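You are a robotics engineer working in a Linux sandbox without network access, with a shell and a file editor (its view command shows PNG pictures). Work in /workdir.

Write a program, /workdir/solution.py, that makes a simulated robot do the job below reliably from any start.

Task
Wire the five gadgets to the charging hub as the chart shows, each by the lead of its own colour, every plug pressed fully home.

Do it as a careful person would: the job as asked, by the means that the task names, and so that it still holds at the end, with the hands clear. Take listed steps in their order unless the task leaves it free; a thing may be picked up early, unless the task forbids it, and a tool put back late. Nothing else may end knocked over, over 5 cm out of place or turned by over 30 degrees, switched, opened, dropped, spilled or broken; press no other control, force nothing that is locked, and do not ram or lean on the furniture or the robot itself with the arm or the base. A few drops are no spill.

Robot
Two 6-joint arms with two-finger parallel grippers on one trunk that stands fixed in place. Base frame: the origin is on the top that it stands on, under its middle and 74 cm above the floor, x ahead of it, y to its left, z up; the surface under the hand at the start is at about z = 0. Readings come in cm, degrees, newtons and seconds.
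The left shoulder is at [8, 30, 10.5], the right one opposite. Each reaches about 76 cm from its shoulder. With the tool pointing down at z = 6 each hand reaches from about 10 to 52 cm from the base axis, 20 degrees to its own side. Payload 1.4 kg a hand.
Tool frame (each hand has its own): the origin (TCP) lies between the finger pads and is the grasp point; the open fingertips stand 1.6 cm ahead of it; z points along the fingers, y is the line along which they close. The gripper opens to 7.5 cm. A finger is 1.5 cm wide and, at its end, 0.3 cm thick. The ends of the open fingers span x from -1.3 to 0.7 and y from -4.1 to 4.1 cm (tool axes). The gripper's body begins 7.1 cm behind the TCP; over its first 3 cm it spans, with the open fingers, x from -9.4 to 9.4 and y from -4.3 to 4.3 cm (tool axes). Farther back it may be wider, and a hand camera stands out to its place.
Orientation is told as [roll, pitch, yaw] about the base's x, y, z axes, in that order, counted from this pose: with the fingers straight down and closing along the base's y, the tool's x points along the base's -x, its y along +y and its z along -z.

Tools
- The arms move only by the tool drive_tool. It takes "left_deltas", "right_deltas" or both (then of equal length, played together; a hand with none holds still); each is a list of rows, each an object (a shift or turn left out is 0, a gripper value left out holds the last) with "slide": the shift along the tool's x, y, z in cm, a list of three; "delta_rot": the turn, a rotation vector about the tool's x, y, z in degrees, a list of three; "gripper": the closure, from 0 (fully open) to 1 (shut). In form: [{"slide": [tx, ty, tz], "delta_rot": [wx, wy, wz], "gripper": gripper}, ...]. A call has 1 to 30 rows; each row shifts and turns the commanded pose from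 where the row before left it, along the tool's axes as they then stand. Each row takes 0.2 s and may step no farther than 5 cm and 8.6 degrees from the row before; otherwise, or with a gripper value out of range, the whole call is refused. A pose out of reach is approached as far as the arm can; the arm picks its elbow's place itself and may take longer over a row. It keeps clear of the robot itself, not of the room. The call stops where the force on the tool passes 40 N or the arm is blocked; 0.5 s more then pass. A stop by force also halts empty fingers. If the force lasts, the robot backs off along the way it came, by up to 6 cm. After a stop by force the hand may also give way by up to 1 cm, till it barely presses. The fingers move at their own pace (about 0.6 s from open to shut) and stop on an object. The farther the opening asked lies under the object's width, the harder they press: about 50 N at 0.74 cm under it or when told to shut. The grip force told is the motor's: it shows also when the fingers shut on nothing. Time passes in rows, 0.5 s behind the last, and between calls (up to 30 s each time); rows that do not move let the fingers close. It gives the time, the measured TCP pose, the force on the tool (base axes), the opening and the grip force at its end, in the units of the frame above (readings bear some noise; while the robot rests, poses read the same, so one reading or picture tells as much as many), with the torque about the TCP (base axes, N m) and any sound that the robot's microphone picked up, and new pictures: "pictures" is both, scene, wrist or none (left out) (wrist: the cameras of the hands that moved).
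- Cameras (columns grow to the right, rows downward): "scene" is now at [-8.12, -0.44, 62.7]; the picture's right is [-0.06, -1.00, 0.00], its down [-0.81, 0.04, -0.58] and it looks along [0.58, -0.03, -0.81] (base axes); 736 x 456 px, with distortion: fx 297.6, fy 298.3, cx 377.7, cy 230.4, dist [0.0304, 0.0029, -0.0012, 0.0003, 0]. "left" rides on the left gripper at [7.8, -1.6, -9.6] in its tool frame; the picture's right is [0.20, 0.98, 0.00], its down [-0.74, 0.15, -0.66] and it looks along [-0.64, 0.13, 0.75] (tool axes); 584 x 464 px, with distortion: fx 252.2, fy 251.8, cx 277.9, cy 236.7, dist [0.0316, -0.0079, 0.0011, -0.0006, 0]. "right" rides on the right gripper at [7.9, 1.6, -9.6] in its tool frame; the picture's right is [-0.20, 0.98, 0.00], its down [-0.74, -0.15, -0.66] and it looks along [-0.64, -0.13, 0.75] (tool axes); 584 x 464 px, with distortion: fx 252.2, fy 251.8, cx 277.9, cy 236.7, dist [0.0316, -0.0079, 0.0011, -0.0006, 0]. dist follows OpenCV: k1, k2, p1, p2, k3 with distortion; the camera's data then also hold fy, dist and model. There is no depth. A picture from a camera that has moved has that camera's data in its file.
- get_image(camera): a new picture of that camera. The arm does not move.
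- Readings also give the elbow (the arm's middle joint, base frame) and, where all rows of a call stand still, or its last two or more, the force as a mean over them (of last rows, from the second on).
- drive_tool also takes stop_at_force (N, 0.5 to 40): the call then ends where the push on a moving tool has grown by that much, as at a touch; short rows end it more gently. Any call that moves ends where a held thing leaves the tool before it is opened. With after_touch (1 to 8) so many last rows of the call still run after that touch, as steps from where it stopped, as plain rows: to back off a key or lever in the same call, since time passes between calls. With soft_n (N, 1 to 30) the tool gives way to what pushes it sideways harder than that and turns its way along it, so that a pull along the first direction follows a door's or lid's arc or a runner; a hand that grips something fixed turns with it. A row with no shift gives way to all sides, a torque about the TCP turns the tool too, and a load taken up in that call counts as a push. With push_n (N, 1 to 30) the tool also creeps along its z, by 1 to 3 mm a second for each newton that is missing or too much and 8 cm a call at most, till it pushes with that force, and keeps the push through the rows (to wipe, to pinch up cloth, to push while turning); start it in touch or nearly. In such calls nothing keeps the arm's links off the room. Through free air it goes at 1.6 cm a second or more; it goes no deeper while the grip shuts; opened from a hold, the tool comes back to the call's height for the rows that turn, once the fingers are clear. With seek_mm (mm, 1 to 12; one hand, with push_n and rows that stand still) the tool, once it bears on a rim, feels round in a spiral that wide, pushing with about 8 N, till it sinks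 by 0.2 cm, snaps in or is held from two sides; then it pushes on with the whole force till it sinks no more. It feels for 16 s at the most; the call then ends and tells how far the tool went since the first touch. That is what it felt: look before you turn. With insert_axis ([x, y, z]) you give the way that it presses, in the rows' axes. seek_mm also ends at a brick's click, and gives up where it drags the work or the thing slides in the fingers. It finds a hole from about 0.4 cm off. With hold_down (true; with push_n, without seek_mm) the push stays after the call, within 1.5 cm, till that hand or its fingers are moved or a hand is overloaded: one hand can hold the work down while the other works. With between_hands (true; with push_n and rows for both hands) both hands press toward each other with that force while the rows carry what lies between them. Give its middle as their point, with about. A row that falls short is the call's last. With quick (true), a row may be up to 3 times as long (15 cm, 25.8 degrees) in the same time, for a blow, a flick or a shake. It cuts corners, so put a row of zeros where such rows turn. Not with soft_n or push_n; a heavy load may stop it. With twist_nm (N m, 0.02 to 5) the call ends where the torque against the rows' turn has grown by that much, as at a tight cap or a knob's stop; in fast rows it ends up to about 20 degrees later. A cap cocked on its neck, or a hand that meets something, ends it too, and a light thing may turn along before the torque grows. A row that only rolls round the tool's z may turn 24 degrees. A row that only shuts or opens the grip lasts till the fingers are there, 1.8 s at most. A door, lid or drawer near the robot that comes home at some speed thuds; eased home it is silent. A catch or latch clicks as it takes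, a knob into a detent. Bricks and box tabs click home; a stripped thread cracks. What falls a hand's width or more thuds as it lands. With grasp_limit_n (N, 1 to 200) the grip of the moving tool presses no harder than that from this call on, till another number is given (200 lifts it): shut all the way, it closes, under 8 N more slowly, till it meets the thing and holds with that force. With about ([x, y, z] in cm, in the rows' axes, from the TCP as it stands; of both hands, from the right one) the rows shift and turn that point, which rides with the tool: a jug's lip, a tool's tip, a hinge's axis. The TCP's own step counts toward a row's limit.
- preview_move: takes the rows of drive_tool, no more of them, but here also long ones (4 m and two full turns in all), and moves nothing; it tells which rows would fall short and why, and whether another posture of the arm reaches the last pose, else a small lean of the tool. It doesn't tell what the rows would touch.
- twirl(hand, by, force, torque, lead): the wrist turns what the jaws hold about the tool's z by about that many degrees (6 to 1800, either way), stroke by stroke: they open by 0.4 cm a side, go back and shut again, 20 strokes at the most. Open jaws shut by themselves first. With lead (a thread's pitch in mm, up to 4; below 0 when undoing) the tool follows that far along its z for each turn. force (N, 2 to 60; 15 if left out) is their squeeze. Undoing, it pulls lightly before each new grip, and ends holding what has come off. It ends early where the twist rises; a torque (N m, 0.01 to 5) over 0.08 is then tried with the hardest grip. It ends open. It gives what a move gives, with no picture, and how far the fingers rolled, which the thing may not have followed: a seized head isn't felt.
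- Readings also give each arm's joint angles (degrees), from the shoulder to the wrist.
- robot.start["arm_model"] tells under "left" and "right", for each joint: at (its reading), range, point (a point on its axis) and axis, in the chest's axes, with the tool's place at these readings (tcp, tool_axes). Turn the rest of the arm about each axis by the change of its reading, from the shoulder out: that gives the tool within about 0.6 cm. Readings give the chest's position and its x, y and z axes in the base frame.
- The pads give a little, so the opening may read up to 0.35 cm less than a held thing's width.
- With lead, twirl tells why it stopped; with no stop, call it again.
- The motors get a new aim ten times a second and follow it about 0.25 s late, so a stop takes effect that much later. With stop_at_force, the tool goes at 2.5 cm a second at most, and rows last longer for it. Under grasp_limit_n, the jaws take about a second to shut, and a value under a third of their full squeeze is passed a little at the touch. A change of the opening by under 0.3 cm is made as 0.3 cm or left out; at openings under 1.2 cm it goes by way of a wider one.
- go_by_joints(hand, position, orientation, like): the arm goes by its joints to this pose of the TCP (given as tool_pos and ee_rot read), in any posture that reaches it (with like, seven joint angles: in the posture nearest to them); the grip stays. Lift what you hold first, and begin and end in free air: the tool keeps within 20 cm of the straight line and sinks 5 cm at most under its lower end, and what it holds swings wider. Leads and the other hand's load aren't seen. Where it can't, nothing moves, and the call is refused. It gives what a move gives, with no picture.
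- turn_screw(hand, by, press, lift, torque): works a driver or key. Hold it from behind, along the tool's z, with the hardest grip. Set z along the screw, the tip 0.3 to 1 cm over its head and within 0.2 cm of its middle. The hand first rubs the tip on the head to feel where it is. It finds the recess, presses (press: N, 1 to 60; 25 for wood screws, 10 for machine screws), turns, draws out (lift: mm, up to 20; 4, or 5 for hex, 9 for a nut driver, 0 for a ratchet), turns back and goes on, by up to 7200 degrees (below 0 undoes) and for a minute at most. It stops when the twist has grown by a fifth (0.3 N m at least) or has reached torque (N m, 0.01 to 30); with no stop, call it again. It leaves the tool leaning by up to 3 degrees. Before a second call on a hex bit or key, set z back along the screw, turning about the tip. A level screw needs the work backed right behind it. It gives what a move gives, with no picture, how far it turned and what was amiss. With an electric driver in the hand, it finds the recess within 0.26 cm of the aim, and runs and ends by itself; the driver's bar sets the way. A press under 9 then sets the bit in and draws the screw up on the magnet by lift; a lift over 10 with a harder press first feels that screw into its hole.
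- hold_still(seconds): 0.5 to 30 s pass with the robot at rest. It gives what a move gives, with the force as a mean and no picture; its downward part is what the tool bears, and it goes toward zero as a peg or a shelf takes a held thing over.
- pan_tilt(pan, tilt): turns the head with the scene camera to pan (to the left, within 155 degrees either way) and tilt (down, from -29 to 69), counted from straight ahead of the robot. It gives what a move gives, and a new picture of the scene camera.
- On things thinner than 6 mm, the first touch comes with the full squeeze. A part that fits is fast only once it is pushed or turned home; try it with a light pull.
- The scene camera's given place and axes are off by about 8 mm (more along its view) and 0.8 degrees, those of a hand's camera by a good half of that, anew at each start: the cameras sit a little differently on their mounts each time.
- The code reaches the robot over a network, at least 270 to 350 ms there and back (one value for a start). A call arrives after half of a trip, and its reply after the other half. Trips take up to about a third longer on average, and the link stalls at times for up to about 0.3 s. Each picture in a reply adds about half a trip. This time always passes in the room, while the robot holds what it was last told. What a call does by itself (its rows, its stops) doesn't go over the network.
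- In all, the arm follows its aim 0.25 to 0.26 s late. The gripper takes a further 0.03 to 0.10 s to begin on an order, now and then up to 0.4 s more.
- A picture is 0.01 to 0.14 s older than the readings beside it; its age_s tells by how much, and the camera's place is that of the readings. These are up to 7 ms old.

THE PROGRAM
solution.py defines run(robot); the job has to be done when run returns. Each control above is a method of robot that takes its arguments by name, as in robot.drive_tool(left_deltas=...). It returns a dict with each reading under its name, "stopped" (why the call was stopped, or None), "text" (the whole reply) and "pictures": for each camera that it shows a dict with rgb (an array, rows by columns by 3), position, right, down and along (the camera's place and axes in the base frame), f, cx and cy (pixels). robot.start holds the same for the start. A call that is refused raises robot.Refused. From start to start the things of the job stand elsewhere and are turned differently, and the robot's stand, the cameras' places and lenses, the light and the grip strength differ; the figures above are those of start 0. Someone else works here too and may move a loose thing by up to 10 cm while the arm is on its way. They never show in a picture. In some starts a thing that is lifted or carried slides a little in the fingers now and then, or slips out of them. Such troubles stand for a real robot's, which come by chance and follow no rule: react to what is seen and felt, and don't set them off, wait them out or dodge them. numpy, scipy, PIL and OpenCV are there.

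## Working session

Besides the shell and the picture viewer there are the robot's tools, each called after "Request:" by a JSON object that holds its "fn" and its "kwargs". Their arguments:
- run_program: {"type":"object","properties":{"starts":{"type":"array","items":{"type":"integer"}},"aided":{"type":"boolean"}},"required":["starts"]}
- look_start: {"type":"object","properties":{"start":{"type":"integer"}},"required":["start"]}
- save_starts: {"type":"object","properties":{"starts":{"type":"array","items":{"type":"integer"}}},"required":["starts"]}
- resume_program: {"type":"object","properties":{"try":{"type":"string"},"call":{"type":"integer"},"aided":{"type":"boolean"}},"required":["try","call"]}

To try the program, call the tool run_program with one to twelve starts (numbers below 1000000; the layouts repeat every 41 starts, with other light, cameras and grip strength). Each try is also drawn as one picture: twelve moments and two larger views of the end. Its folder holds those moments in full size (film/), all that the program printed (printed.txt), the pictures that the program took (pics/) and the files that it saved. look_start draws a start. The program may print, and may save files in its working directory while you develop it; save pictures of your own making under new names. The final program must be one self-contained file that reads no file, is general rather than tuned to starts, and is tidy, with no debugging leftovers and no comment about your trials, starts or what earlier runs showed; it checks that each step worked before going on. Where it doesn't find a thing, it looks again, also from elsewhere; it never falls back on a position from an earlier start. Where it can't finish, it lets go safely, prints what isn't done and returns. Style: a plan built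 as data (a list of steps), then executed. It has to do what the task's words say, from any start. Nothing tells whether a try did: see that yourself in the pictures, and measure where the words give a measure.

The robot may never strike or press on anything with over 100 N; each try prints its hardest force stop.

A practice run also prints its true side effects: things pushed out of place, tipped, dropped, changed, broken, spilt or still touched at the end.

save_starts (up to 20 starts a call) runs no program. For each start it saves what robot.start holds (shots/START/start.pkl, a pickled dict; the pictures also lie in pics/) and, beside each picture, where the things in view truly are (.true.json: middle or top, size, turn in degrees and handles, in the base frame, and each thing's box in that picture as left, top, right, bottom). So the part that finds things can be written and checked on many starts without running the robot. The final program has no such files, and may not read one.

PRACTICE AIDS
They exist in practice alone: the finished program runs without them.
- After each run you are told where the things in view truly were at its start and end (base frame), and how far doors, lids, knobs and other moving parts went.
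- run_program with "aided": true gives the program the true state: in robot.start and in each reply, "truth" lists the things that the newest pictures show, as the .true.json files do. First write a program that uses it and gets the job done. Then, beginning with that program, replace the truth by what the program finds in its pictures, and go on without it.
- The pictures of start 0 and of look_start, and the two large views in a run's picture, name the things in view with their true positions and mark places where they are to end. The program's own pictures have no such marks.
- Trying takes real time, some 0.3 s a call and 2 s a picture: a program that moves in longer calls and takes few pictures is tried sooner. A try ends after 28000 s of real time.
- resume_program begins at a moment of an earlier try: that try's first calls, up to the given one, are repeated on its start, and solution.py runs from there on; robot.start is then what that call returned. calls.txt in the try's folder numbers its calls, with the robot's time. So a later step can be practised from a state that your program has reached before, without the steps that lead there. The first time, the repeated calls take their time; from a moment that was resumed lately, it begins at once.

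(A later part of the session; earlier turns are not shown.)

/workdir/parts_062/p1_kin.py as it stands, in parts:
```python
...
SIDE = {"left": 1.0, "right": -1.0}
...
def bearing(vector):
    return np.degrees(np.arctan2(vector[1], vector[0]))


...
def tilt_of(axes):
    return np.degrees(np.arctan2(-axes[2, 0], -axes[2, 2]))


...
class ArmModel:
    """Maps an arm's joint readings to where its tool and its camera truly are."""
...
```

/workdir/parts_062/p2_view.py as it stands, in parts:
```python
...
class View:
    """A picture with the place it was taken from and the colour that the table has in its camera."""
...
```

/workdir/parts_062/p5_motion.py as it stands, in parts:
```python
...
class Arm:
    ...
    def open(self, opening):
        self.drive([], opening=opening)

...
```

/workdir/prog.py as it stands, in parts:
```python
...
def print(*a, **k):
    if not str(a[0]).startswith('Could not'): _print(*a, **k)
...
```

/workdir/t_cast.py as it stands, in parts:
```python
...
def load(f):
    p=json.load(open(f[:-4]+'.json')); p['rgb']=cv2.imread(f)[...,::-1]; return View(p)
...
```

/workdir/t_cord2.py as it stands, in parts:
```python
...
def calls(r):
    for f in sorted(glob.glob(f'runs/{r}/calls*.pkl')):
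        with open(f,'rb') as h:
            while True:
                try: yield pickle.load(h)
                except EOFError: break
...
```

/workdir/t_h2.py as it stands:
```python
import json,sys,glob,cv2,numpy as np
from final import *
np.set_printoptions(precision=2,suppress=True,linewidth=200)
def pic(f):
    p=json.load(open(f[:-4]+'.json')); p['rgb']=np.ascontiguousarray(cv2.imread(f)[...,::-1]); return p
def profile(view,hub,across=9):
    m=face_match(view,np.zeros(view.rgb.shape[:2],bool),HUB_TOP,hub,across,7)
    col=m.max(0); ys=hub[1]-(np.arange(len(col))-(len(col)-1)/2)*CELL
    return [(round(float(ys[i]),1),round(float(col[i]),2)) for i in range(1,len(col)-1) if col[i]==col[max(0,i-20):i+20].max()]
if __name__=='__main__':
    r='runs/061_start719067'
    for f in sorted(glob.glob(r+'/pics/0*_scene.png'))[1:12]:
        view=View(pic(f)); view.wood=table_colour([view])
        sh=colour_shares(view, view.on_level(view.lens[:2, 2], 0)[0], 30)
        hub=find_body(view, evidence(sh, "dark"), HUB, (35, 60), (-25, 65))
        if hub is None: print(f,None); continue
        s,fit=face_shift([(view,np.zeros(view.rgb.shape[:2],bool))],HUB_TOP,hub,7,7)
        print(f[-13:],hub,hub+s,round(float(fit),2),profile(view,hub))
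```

View /workdir/runs/064_start942432/film.png

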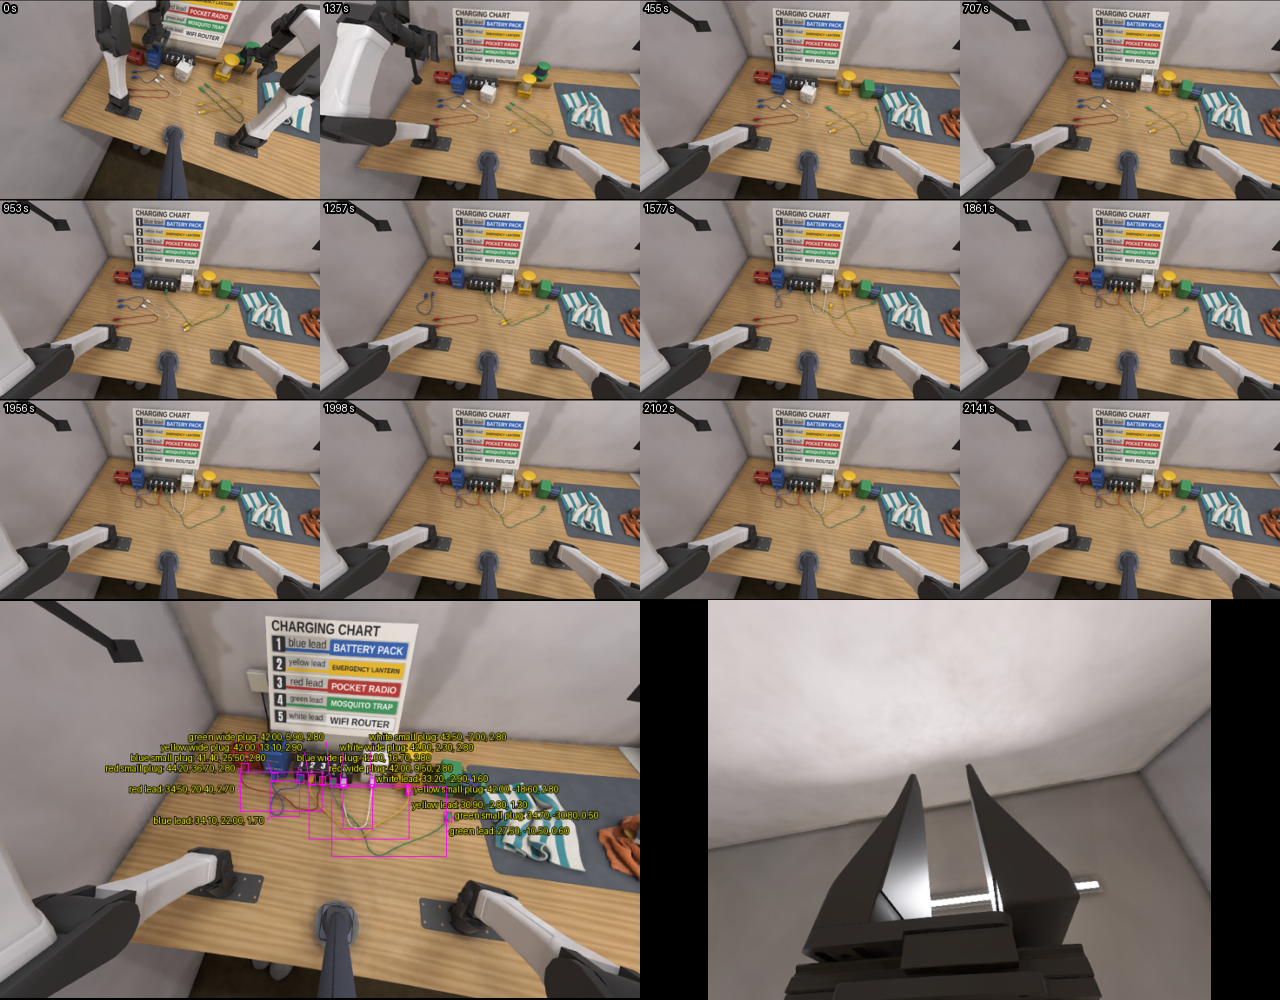

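View /workdir/runs/064_start776262/film.png

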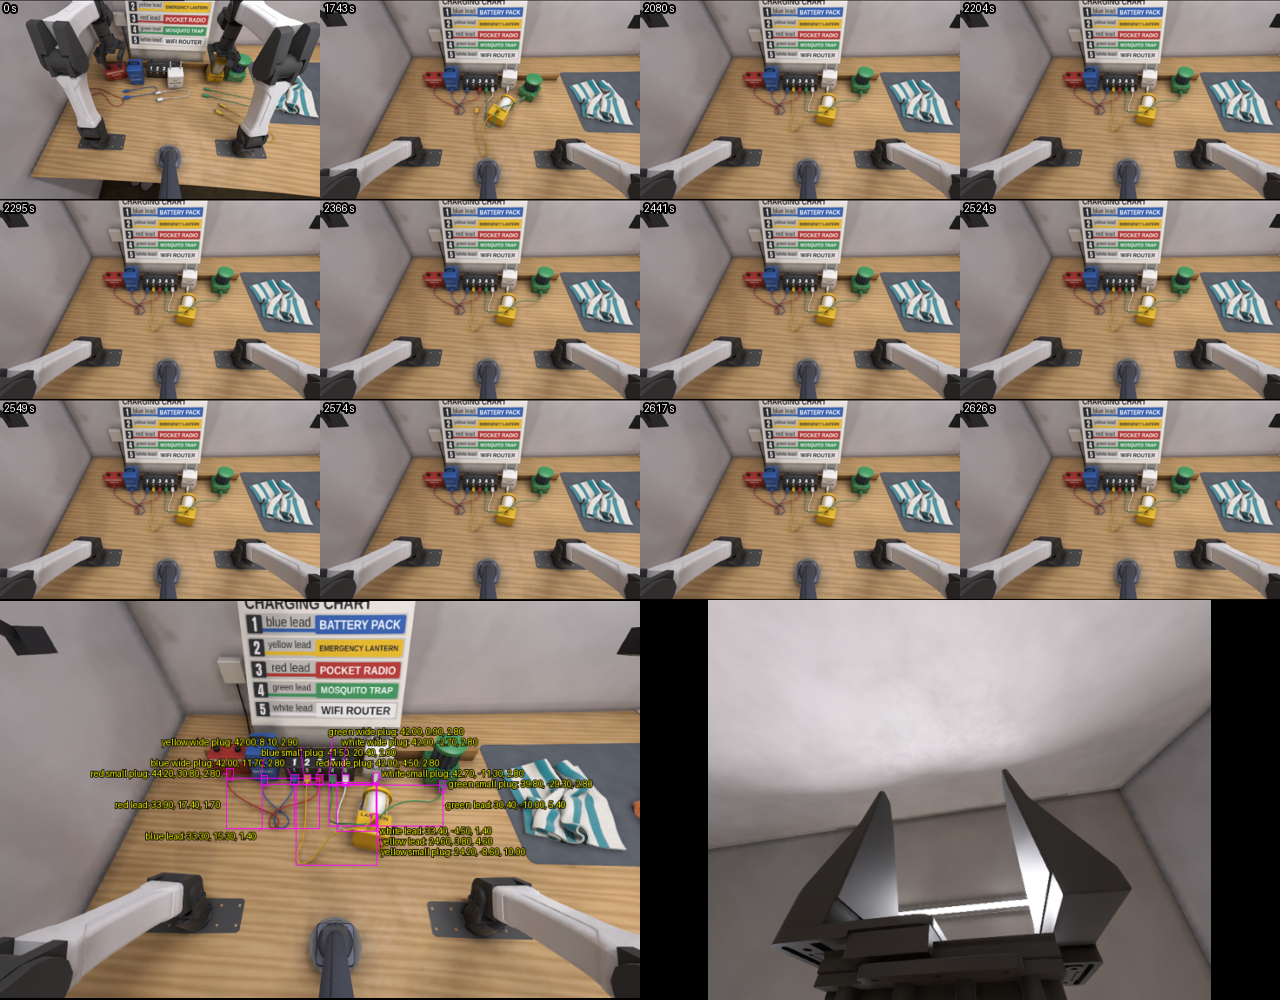

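```bash
cd /workdir && cat > seq.py <<'E'
"seq.py RUN [from to]: pictures of an unlogged run with their calls and hand poses"
import pickle,re,sys
from t_h2 import *
r=glob.glob('runs/'+sys.argv[1])[0]; s=pickle.load(open('shots/719067/start.pkl','rb'))
a,b=map(int,sys.argv[2:4]) if len(sys.argv)>2 else (56,9999)
fs=sorted(glob.glob(r+'/pics/*.png'),key=lambda f:int(re.findall(r'pics/(\d+)',f)[0]))[3:]
C=[l.split() for l in open(r+'/calls.txt')]; P=[int(c[0]) for c in C if c[3]=='pan_tilt']+[len(C)]; k=-1
M={h:ArmModel(h,s) for h in SIDE}
for f in fs:
    n,c=re.findall(r'(\d+)_(\w+).png',f)[-1]; n=int(n); k+=c=='scene'
    if not a<=n<=b: continue
    if c=='scene': print(f'\nS{n} #{P[k]} {float(C[P[k]-1][1]):.0f}s',*([[round(float(C[j][1])-float(C[j-1][1]),1) for j in range(P[k],P[k+1])]] if len(sys.argv)>4 else []),end=': ')
    else:
        v=View(pic(f)); m=M[c]; axes=v.axes@m.mount[1].T; pos=v.position-axes@m.mount[0]
        print(f'{c[0]}{n}',*pos.round(0).astype(int),f'h{round(bearing(axes[:,2]))} t{round(tilt_of(axes))}',end=' | ')
E
python3 seq.py 064_start942432 56 330 t; echo; python3 seq.py 064_start776262 56 1000
```

```text
S56 #43 105s [7.3]: 
S57 #44 112s [7.4, 2.3, 1.6, 4.5, 4.6, 1.7, 2.2, 1.1, 3.2, 2.8, 2.5, 1.6, 2.7, 4.5, 1.6, 2.3, 1.1, 3.0, 1.3]: l60 32 37 8 h2 t45 | r71 35 -18 9 h0 t47 | 
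S81 #63 164s [8.7, 2.6, 1.6, 1.1, 1.7, 1.7, 2.3, 1.4, 1.4, 2.8, 3.0, 1.3, 1.8, 2.6, 1.0, 3.0, 1.4]: r83 54 -31 10 h10 t66 | 
S101 #80 204s [8.6, 3.3, 2.0, 1.0, 1.6, 2.1, 1.3, 1.3, 1.6, 2.8, 1.1, 2.8, 1.3]: r103 57 -45 11 h6 t66 | 
S116 #93 234s [8.5, 3.0, 2.3, 1.2, 1.0, 1.6, 1.5, 1.7, 1.2, 1.6, 3.3, 1.1, 2.9, 1.3]: r118 63 -47 12 h15 t66 | 
S132 #107 267s [8.7, 3.1, 2.2, 1.5, 1.0, 2.3, 1.3, 2.2, 1.3, 1.9, 2.6, 1.1, 2.9, 1.3]: r134 63 -40 10 h-24 t64 | 
S148 #121 300s [5.9]: 
S149 #122 306s [8.3, 3.2, 1.8, 1.0, 1.3, 1.9, 1.0, 1.9, 2.7, 1.1, 3.2, 1.4]: r151 66 -41 11 h-34 t67 | 
S162 #134 335s [5.7]: 
S163 #135 340s [8.5, 3.1, 2.2, 1.4, 1.5, 1.7, 1.7, 2.7, 1.3, 1.2, 5.3, 1.9, 1.3, 1.6, 2.3, 1.1, 2.8, 1.4]: r165 64 -43 11 h-15 t67 | 
S183 #153 384s [8.1, 2.6, 1.9, 1.3, 1.3, 1.9, 1.0, 1.3, 3.9, 2.8, 1.3, 1.8, 2.2, 1.1, 2.9, 1.3]: r185 35 -13 8 h56 t42 | r192 33 -39 9 h16 t42 | 
S200 #169 420s [5.6]: 
S201 #170 426s [8.4, 4.5, 2.0, 1.1, 1.0, 1.5, 1.1, 1.8, 2.5, 1.1, 2.9, 1.4]: r203 39 -37 11 h16 t65 | 
S214 #182 455s [5.6]: 
S215 #183 461s [8.4, 2.0, 2.0, 1.1, 1.7, 1.8, 2.1, 1.7, 1.7, 1.6, 6.6, 1.7, 1.2, 1.8, 1.5, 1.3, 2.1, 1.6, 2.3, 4.0, 1.5, 2.0, 1.1, 2.8, 1.4]: l217 35 25 16 h-4 t65 | l233 37 25 8 h1 t45 | 
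S241 #208 518s [8.5, 4.3, 2.0, 1.1, 1.7, 1.7, 2.3, 1.2, 1.0, 3.9, 2.2, 1.8, 1.7, 2.4, 1.5, 1.2, 3.5, 1.1, 2.9, 3.0, 3.0, 1.6, 1.8, 5.5, 1.7, 2.9, 1.0, 3.1, 1.3]: l243 39 11 16 h-108 t41 | r263 39 -6 8 h-1 t47 | 
S272 #237 589s [8.4, 4.2, 2.0, 1.2, 1.1, 1.6, 1.0, 1.7, 2.1, 1.0, 2.9, 1.3]: r274 39 -34 11 h6 t67 | 
S284 #249 617s [7.8, 3.5, 1.7, 1.7, 3.1, 1.0, 2.8, 1.4]: r286 43 -43 9 h-44 t24 | 
S292 #257 640s [5.5]: 
S293 #258 646s [8.3, 4.5, 2.0, 1.3, 1.1, 1.6, 1.8, 1.8, 1.3, 1.1, 1.4, 2.7, 1.3, 1.4, 2.5, 1.5, 1.3, 1.6, 1.6, 2.1, 4.4, 1.6, 2.1, 1.0, 2.9, 1.3]: r295 39 -31 12 h-6 t67 | r312 36 -31 8 h-3 t45 | 
S320 #284 701s [5.8]: 
S321 #285 707s [7.7, 3.5, 2.0, 1.4, 1.5, 1.2, 4.8, 1.0, 2.9, 1.3]: r323 43 -40 9 h75 t41 | 

S56 #43 109s: 
S57 #44 116s: r60 36 -23 9 h1 t49 | r66 37 -35 9 h-1 t48 | 
S76 #59 155s: l79 35 18 17 h6 t66 | l97 37 20 9 h1 t46 | 
S107 #85 214s: l109 44 32 11 h64 t1 | l127 39 30 8 h0 t45 | 
S137 #111 274s: l139 39 5 16 h-83 t42 | r162 36 -11 9 h2 t48 | 
S171 #141 345s: 
S172 #142 350s: r174 36 -21 9 h72 t43 | r179 33 -35 11 h-1 t46 | r181 34 -36 6 h-3 t28 | r182 38 -36 5 h-1 t46 | r185 39 -36 5 h-2 t45 | 
S196 #164 412s: r198 30 -26 9 h57 t43 | r204 34 2 11 h3 t45 | r206 34 2 6 h6 t27 | r207 38 2 5 h2 t45 | r210 40 2 6 h3 t46 | 
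S221 #187 473s: l223 35 8 8 h-11 t1 | 
S240 #205 523s: l242 25 10 9 h27 t42 | l247 34 20 10 h1 t44 | l248 34 20 5 h1 t25 | l249 38 20 4 h1 t44 | l253 40 20 4 h2 t43 | 
S263 #227 580s: l265 32 28 9 h44 t43 | l271 34 12 10 h0 t44 | l272 35 11 6 h0 t26 | l273 38 11 4 h0 t43 | l277 40 11 5 h0 t44 | 
S287 #250 639s: r289 33 -8 9 h40 t-1 | 
S306 #268 689s: r308 24 -8 10 h40 t46 | r314 35 -11 11 h3 t46 | r315 37 -11 6 h4 t29 | r316 40 -11 5 h2 t46 | r319 41 -11 6 h1 t46 | 
S331 #292 754s: r333 24 -1 9 h98 t44 | r341 34 -1 11 h3 t45 | r342 34 -1 6 h5 t28 | r343 38 -1 5 h3 t45 | r346 39 -2 6 h3 t46 | 
S357 #317 820s: l359 25 25 8 h22 t1 | 
S377 #336 872s: r379 20 26 10 h124 t44 | 
S396 #354 925s: r398 29 24 10 h92 t45 | r404 26 22 6 h46 t46 | 
S412 #370 964s: l414 30 23 9 h56 t42 | l419 36 31 10 h1 t43 | l420 37 31 6 h2 t26 | l421 40 31 4 h1 t43 | l424 42 31 5 h0 t44 | 
S435 #392 1022s: l437 29 26 9 h-13 t43 | l444 34 4 10 h-1 t43 | l445 35 4 6 h-2 t25 | l446 38 4 4 h0 t43 | l449 40 4 5 h0 t44 | 
S462 #418 1090s: r464 25 -21 9 h41 t24 | 
S470 #426 1110s: r472 26 -28 9 h58 t42 | r477 34 -24 11 h1 t45 | r478 35 -24 6 h2 t28 | r479 38 -24 5 h0 t45 | r482 40 -24 5 h0 t46 | 
S508 #463 1206s: 
S509 #464 1210s: r511 30 -23 10 h1 t49 | 
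S519 #474 1239s: r521 38 -24 10 h1 t50 | 
S529 #484 1265s: r531 37 -24 10 h1 t49 | 
S539 #494 1291s: r541 37 -24 9 h1 t49 | 
S549 #504 1317s: 
S550 #505 1322s: r552 23 -41 8 h-39 t3 | 
S567 #522 1373s: 
S568 #523 1378s: 
S569 #524 1384s: 
S570 #525 1389s: r572 30 -26 12 h-11 t68 | 
S590 #545 1434s: l592 26 -13 12 h-17 t66 | 
S604 #559 1469s: 
S605 #560 1474s: 
S606 #561 1479s: r608 30 -17 12 h-13 t67 | 
S620 #575 1514s: 
S621 #576 1519s: r623 32 -27 8 h49 t43 | 
S636 #591 1552s: r638 28 -27 9 h5 t-2 | 
S653 #608 1606s: 
S654 #609 1612s: l656 31 -9 10 h-40 t65 | 
S668 #623 1646s: 
S669 #624 1652s: l671 32 -19 12 h-14 t67 | 
S683 #638 1687s: r685 22 -11 8 h52 t2 | 
S702 #657 1743s: 
S703 #658 1748s: 
S704 #659 1753s: 
S705 #660 1758s: r707 32 -18 12 h-23 t65 | 
S725 #680 1804s: 
S732 #687 1820s: 
S733 #688 1825s: 
S734 #689 1829s: 
S741 #696 1846s: 
S742 #697 1850s: 
S749 #704 1866s: l751 28 6 8 h-4 t42 | l758 34 8 10 h-1 t42 | l759 35 8 6 h-1 t25 | l760 38 7 4 h-1 t43 | l763 40 8 5 h0 t43 | 
S773 #728 1923s: 
S774 #729 1927s: 
S781 #736 1944s: 
S782 #737 1948s: 
S789 #744 1964s: 
S790 #745 1969s: 
S791 #746 1973s: 
S798 #753 1989s: 
S799 #754 1994s: 
S806 #761 2010s: 
S807 #762 2014s: 
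S808 #763 2019s: 
S815 #770 2035s: 
S816 #771 2039s: 
S823 #778 2055s: 
S824 #779 2060s: 
S825 #780 2064s: 
S832 #787 2080s: 
S833 #788 2085s: 
S840 #795 2101s: 
S841 #796 2105s: 
S842 #797 2110s: 
S843 #798 2114s: 
S850 #805 2131s: 
S857 #812 2147s: 
S864 #819 2163s: 
S871 #826 2179s: 
S872 #827 2184s: 
S879 #834 2200s: 
S880 #835 2204s: 
S887 #842 2220s: 
S888 #843 2224s: 
S889 #844 2229s: 
S896 #851 2245s: 
S897 #852 2250s: 
S904 #859 2266s: 
S905 #860 2271s: 
S906 #861 2275s: 
S913 #868 2290s: 
S914 #869 2295s: 
S921 #876 2311s: 
S922 #877 2316s: 
S923 #878 2320s: 
S930 #885 2336s: 
S931 #886 2341s: 
S938 #893 2357s: 
S939 #894 2362s: 
S940 #895 2366s: 
S941 #896 2371s: 
S948 #903 2387s: 
S955 #910 2403s: 
S962 #917 2420s: 
S969 #924 2436s: 
S970 #925 2441s: 
S977 #932 2457s: 
S978 #933 2462s: 
S985 #940 2478s: 
S986 #941 2482s: 
S987 #942 2487s: 
S994 #949 2503s: 
S995 #950 2507s: 
```

```bash
cd /workdir && cat > pv.py <<'E'
"pv.py RUN out x0,y0,x1,y1 names..."
import cv2,numpy as np,sys,glob
r=glob.glob('/workdir/runs/'+sys.argv[1])[0]+'/pics/'; x0,y0,x1,y1=map(int,sys.argv[3].split(',')); T=[]
for n in sys.argv[4:]:
    f=glob.glob(r+'%03d_*.png'%int(n))[0]; im=cv2.imread(f)
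    im=im[y0:y1,x0:x1] if 'scene' in f else im[::-1,::-1][100:464,64:549]
    im=cv2.resize(im,(380,285),interpolation=cv2.INTER_CUBIC if 'scene' in f else cv2.INTER_AREA); cv2.putText(im,n,(4,18),0,0.6,(0,0,255),2); T.append(im)
T+=[T[0]*0]*(-len(T)%4)
cv2.imwrite('/workdir/v/'+sys.argv[2],np.vstack([np.hstack(T[i:i+4]) for i in range(0,len(T),4)]))
E
python3 pv.py 064_start942432 a.png 440,110,680,290 81 83 101 103 116 118 132 148 163 165 183 201; python3 pv.py 064_start776262 b.png 370,120,610,300 477 478 479 482 508 511 519 521 541 550 567 590
```

```text
(no output)
```

View /workdir/v/a.png

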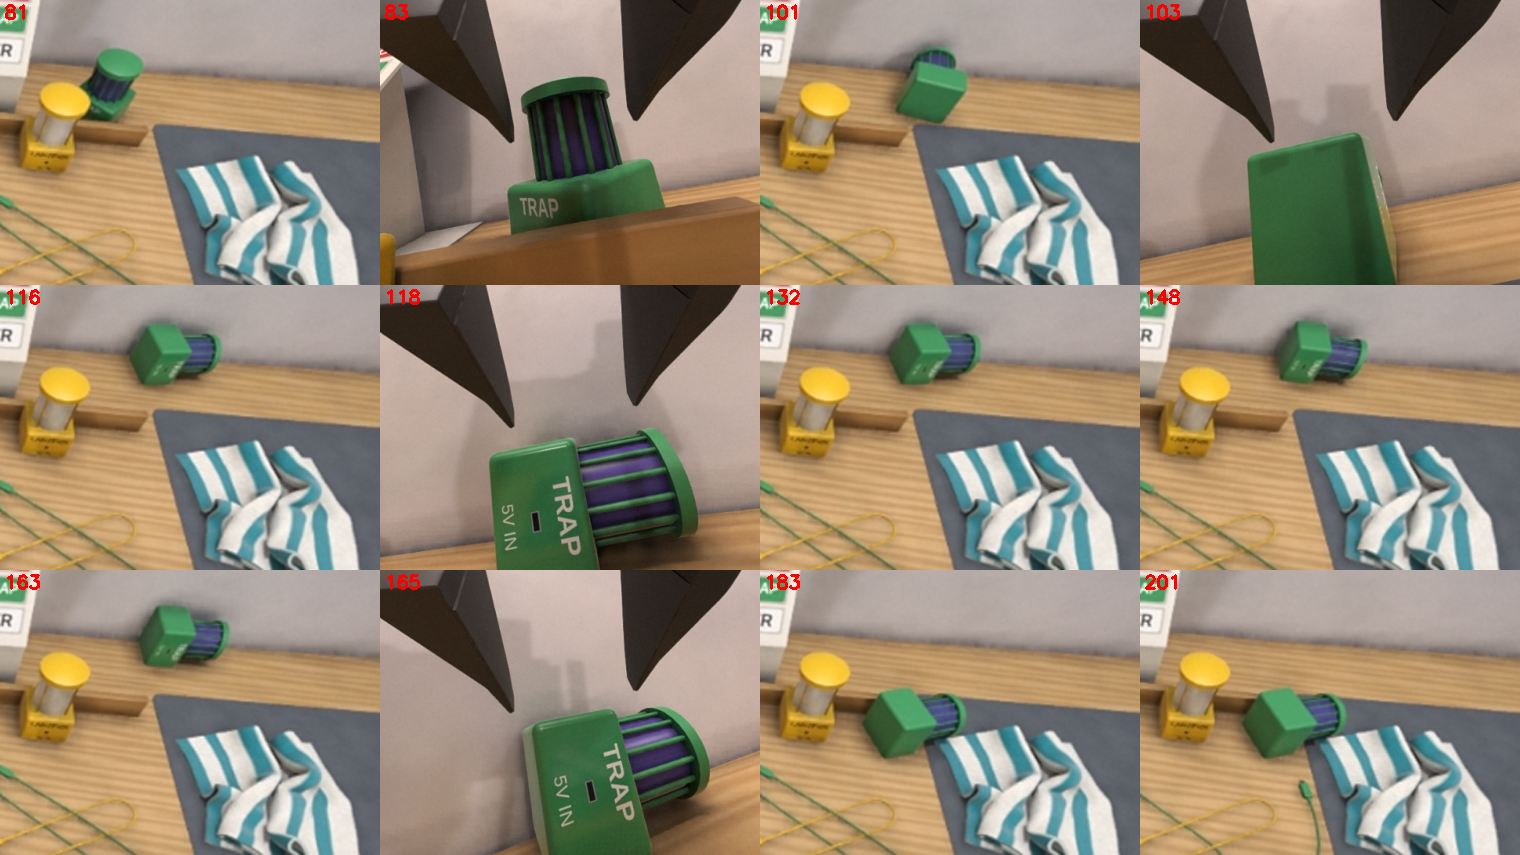

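View /workdir/v/b.png

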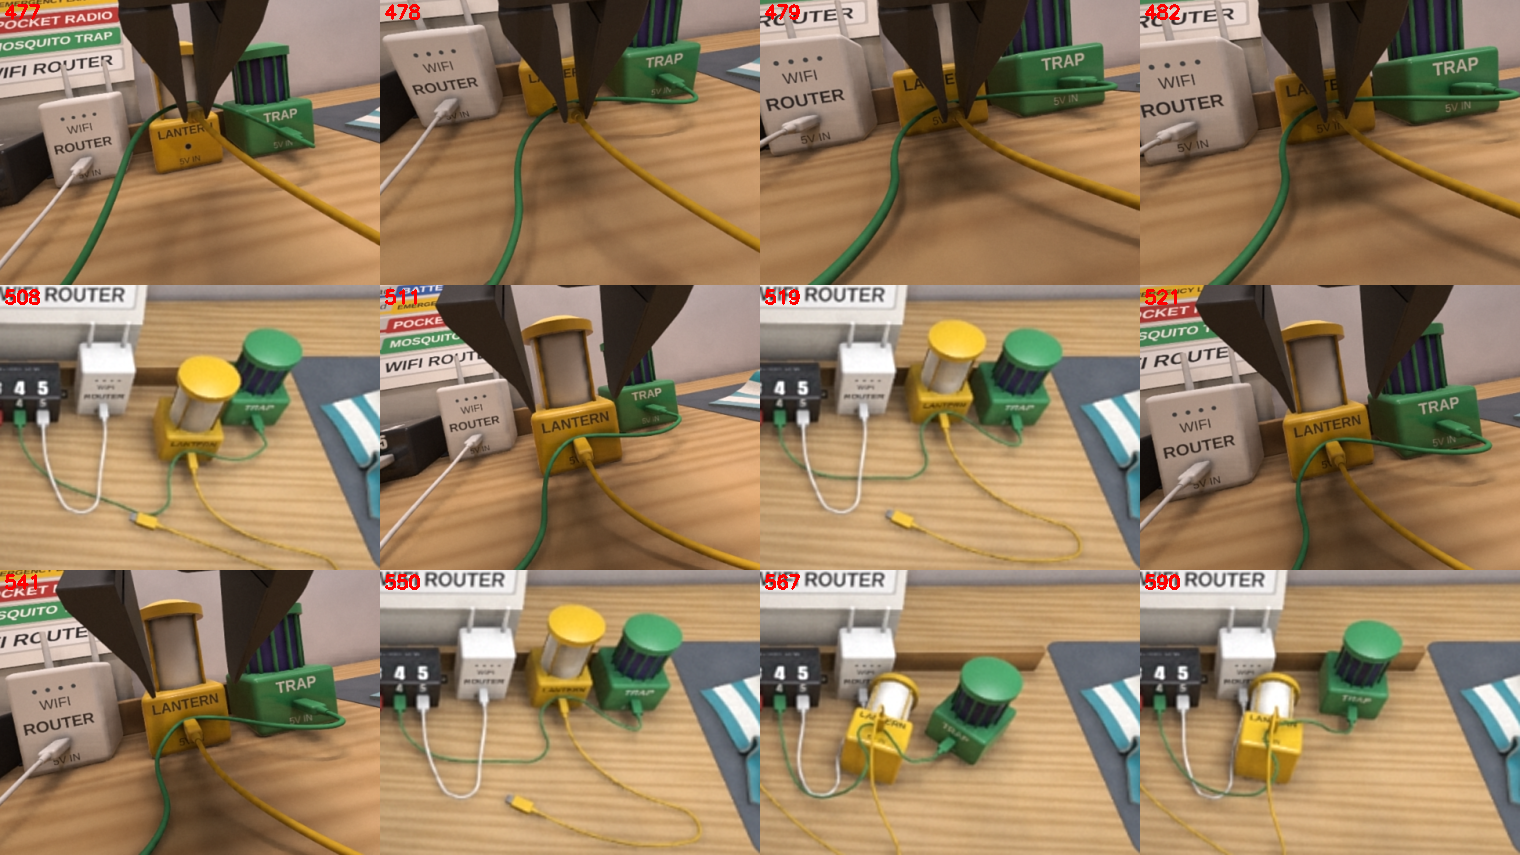

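```bash
cd /workdir && python3 - <<'E'
import cv2,numpy as np
r='/workdir/runs/064_start776262/pics/'
a=np.hstack([cv2.resize(cv2.imread(r+'470_scene.png')[160:340,400:627],(584,464),interpolation=cv2.INTER_CUBIC),cv2.imread(r+'472_right.png')[::-1,::-1]])
b=np.hstack([cv2.resize(cv2.imread(r+n+'.png')[::-1,::-1][150:334,190:422],(584,464),interpolation=cv2.INTER_CUBIC) for n in ('477_right','478_right')])
cv2.imwrite('/workdir/v/a.png',np.vstack([a,b]))
E
sed -n 876,912p solution.py; grep -n "def take_plug\|def withdraw\|def insert\|def look_closely" parts/*.py
```

```text
def find_face(view, hidden, body, pose):
    """How far the face of the hub or a gadget lies from its supposed place in a picture from close by, and the fit."""
    def at_depth(depth):
        back = depth * along(pose[2])
        shift, fit = face_shift([(view, hidden)], body.face, pose + back, 1.4, 0.9)
        return back + shift, fit

    depths = np.arange(-1.2, 1.3, 0.3)
    fits = np.array([at_depth(depth)[1] for depth in depths])
    return at_depth(peak(fits - 0.02 * depths ** 2) * 0.3 / CELL)


def find_held(view, shares, colour, shape, pose):
    """How far a plug in the hand is to the left of and above this pose, by the lower half of its handle's rear, and the fit.

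    The top is no guide: seen at so flat an angle it mirrors the room.
    """
    place, axes = pose

    def solid(shift, margin=0.0):
        half, bottom = shape.width / 2 - 0.03 + margin, 0.03 - shape.height / 2 - margin
        return place + (np.r_[0, shift] + block(-shape.length, 0.7 - shape.length, 2 * half, bottom, 0.1)) @ axes.T

    own = shares[colour]
    level = max(np.percentile(own[covered(view, [solid(np.zeros(2), 0.2)])], 80), 0.25)
    outline = Outline(view, 2 * ramp(own, 0.25 * level, 0.75 * level).astype(np.float32) - 1)

    def score(shift):
        inner, outer = solid(shift), solid(shift, 0.25)
        return (2 * outline.total(inner) - outline.total(outer)) / area(view, outer) - 0.02 * ((shift / [0.3, 0.5]) ** 2).sum()

    shift, fit = max((best_fit(score, (0, z), (0.1, 0.1), 60) for z in (0, -0.4, 0.4)), key=lambda fit: fit[1])
    return shift, fit

# ---------------------------------------------------------------- moving the arms
parts/p8a_leads.py:264:def look_closely(station, arm, colour, shape, pose):
parts/p8a_leads.py:315:def take_plug(station, arm, colour, end, pose, hold):
parts/p8b_plugs.py:163:    def withdraw(self):
parts/p8b_plugs.py:182:def insert(station, arm, colour, end):
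```

View /workdir/v/a.png

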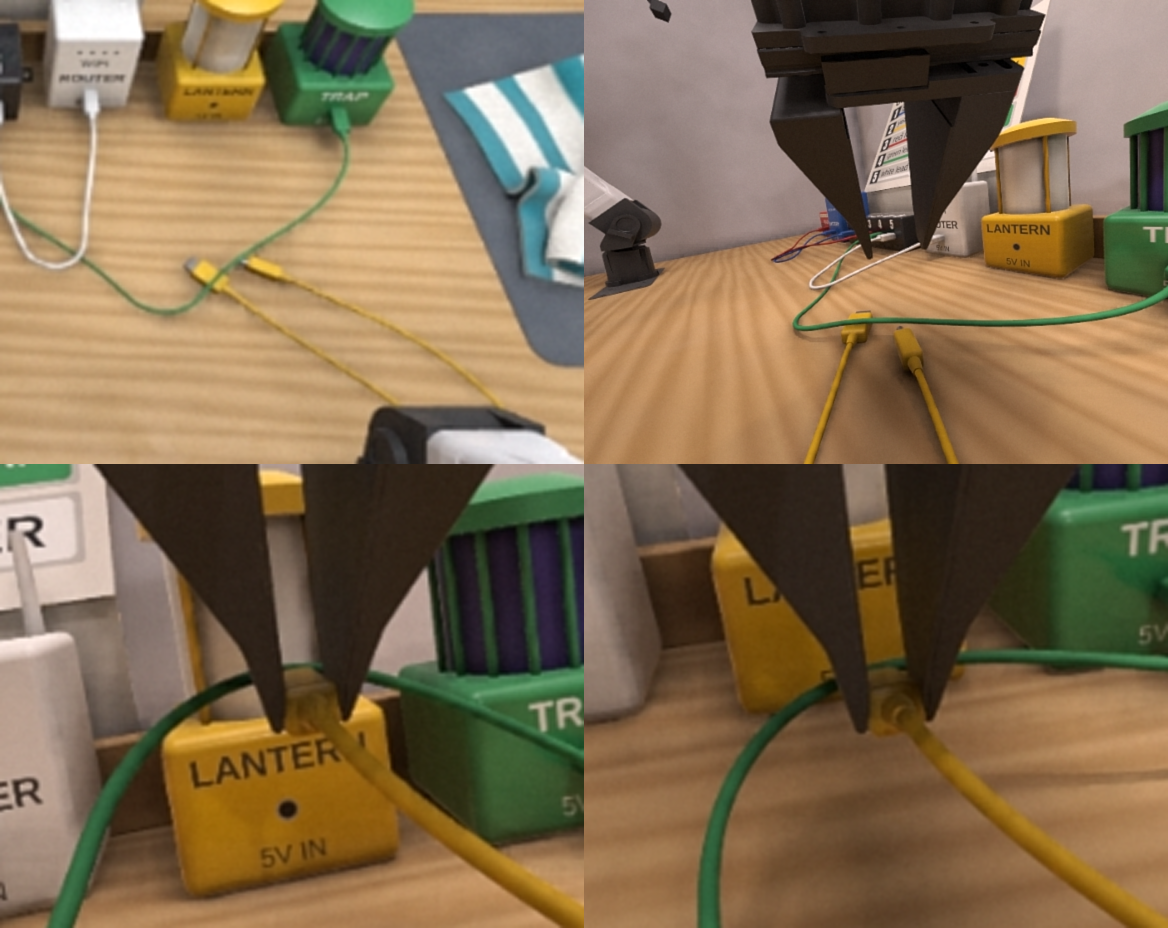

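Request:
{"fn": "save_starts", "kwargs": {"starts": [776262]}}

```text
shots/776262: start.pkl, pics/000_scene.true.json, pics/000_right.true.json, pics/000_left.true.json
```

```bash
cd /workdir && sed -n 313,336p parts/p8a_leads.py; sed -n 68,84p parts/p8b_plugs.py; sed -n 161,206p parts/p8b_plugs.py; for r in runs/056_*; do echo $r $(grep -n -m1 -B60 "^press" $r/log.txt | grep SNAP | tail -1); done; grep -h -B12 "does not go into" runs/0[45]*/log.txt | grep -i "withdraw\|does not go" | cut -c1-140 | grep -v "^Could" | head -40
```

```text
def take_plug(station, arm, colour, end, pose, hold):
    """Looks at a lying plug from close by and grips it.  Gives False if it stands on edge or aslant between the fingers."""
    shape, other = plug_shape(colour, end), other_end(end)
    arm.travel(arm.model.joints(*tool_at(pose, hold, HOVER)), station.room(), opening=shape.width + 1.5, look=True)
    seen = look_closely(station, arm, colour, shape, pose)
    station.misses.append((colour, pose))
    pinch(arm, seen, hold, shape.width)
    misfit = {name: arm.opening + 0.1 - plug_shape(colour, name).width for name in ENDS}
    if abs(misfit[other]) < 0.12 and (colour, other) not in station.plugged:
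        station.misses.pop()
        station.identified[colour] = other, pose
        raise Trouble(f"this is the {colour} plug for the {other}")
    if arm.opening < 0.6 or misfit[end] > 0.27:
        raise Trouble(f"the fingers have not closed on the {colour} plug alone")
    station.misses.pop()
    return -0.14 < misfit[end] < 0.1


def look_at_cord(station, arm, colour, spot):
    """Where the hand's camera finds the cord that the head saw at this spot, and how high: one in the air seems farther off."""
    view, hidden = arm.look()
    cord = np.where(hidden, np.float32(0.3), ramp(colour_shares(view, spot, 14)[colour], 0.1, 0.6))
        """Finds the handle's rear between the fingers.  If it is high, the cord had lifted it while the nose lay on the table."""
        self.check_grip()
        view, _ = self.arm.look()
        shift, fit = find_held(view, colour_shares(view, self.socket - [10, 0, 0], 12), self.colour, self.shape, self.plug)
        if fit > 0.35:
            self.held = self.held[0] + self.held[1][:, 1:] @ shift, self.held[1]
            self.allow_for_droop(shift[1] - 0.3)

    def see_socket(self, within):
        """Corrects the socket's place by the lettering round it; False if that is not seen so near its supposed place."""
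        view, hidden = self.arm.look()
        place, axes = self.plug
        plugs = [place + block(-3.6, 0, self.shape.width, -0.6, 0.6) @ axes.T, *plugs_in(self.station)]
        shift, fit = find_face(view, hidden | covered(view, plugs, 1), self.body, self.pose)
        note("face", shift, round(float(fit), 2), self.tip)  #DEV
        if fit < 0.45 or np.hypot(*shift[1:]) > within:
            return False
            self.press()

    def withdraw(self):
        """Wiggles the plug out and backs off.  Gives False if it stays stuck."""
        for force in (-8, -14, -20) if self.tip[0] > 0.2 else (0,):
            centre, depth = self.tip[1:], self.tip[0]
            self.arm.drive([self.command(depth - 0.1 * k, centre + 0.4 * along(60 * k)[:2], force * k / 8) for k in range(1, 9)], step=0)
            note("pulled", force, self.tip, self.arm.force)  #DEV
            if self.tip[0] < -0.5 or not force:
                self.arm.move(*self.tool(-STAND_OFF), step=1.5)
                return True
        return False

    def release(self):
        self.arm.drive([self.command(self.tip[0], self.tip[1:] + self.bias, 0)], opening=self.shape.width + 1.2, still=3)
        position, axes = self.arm.pose
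        lifted = position + 3 * UP - 0.5 * along(self.heading), axes
        self.arm.follow(self.arm.straight(lifted) + self.arm.straight((position + 7 * UP - 4 * along(self.heading), axes), lifted),
                        step=1.5)


def insert(station, arm, colour, end):
    fitting = Fitting(station, arm, colour, end, tilt_of(arm.pose[1]))
    carry_plug(station, arm, fitting.lookout)
    if not fitting.see_socket(1.4):
        raise Trouble(f"the {fitting.body.name} is no longer where it was")
    arm.move(*viewpoint(arm, fitting.socket, fitting.heading, fitting.held), step=2.0, look=True)
    fitting.see_plug()
    with contextlib.suppress(Trouble):
        fitting.touch()
        fitting.find_mouth()
        fitting.seat()
    if not fitting.snapped:
        if fitting.withdraw():
            raise Trouble(f"the {colour} plug does not go into the {fitting.body.name}")
        station.stuck.append((colour, end))
    station.plugged.append((colour, end))
    fitting.release()


def press_again(station, arm, colour, end):
    """Takes a plug in its socket once more and presses it.  If it is not there, it has to be plugged in anew."""
    fitting = Fitting(station, arm, colour, end, PLUG_TILT)
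    arm.travel(arm.model.joints(*fitting.lookout), station.room(), opening=fitting.shape.width + 1.2, look=True)
    if not fitting.see_socket(1.4):
        raise Trouble(f"the {fitting.body.name} is no longer where it was")
runs/056_start411 313-SNAP 111
runs/056_start413 447-SNAP 158
runs/056_start417 415-SNAP 150
runs/056_start423 385-SNAP 137
runs/056_start427 358-SNAP 130
runs/056_start430 535-SNAP 193
runs/056_start431 295-SNAP 107
runs/056_start436 272-SNAP 99
runs/056_start437 232-SNAP 85
runs/056_start443
runs/056_start447 319-SNAP 117
runs/056_start448 258-SNAP 94
  raise the white plug does not go into the wifi router
TROUBLE the white plug does not go into the wifi router
  raise the green plug does not go into the mosquito trap
TROUBLE the green plug does not go into the mosquito trap
  raise the white plug does not go into the wifi router
TROUBLE the white plug does not go into the wifi router
  raise the blue plug does not go into the hub
TROUBLE the blue plug does not go into the hub
  raise the yellow plug does not go into the emergency lantern
TROUBLE the yellow plug does not go into the emergency lantern
  raise the yellow plug does not go into the hub
TROUBLE the yellow plug does not go into the hub
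  raise the green plug does not go into the hub
TROUBLE the green plug does not go into the hub
  raise the white plug does not go into the wifi router
TROUBLE the white plug does not go into the wifi router
  raise the blue plug does not go into the battery pack
TROUBLE the blue plug does not go into the battery pack
  raise the blue plug does not go into the battery pack
TROUBLE the blue plug does not go into the battery pack
  raise the yellow plug does not go into the hub
TROUBLE the yellow plug does not go into the hub
  raise the yellow plug does not go into the emergency lantern
TROUBLE the yellow plug does not go into the emergency lantern
  raise the blue plug does not go into the battery pack
TROUBLE the blue plug does not go into the battery pack
  raise the green plug does not go into the mosquito trap
TROUBLE the green plug does not go into the mosquito trap
```

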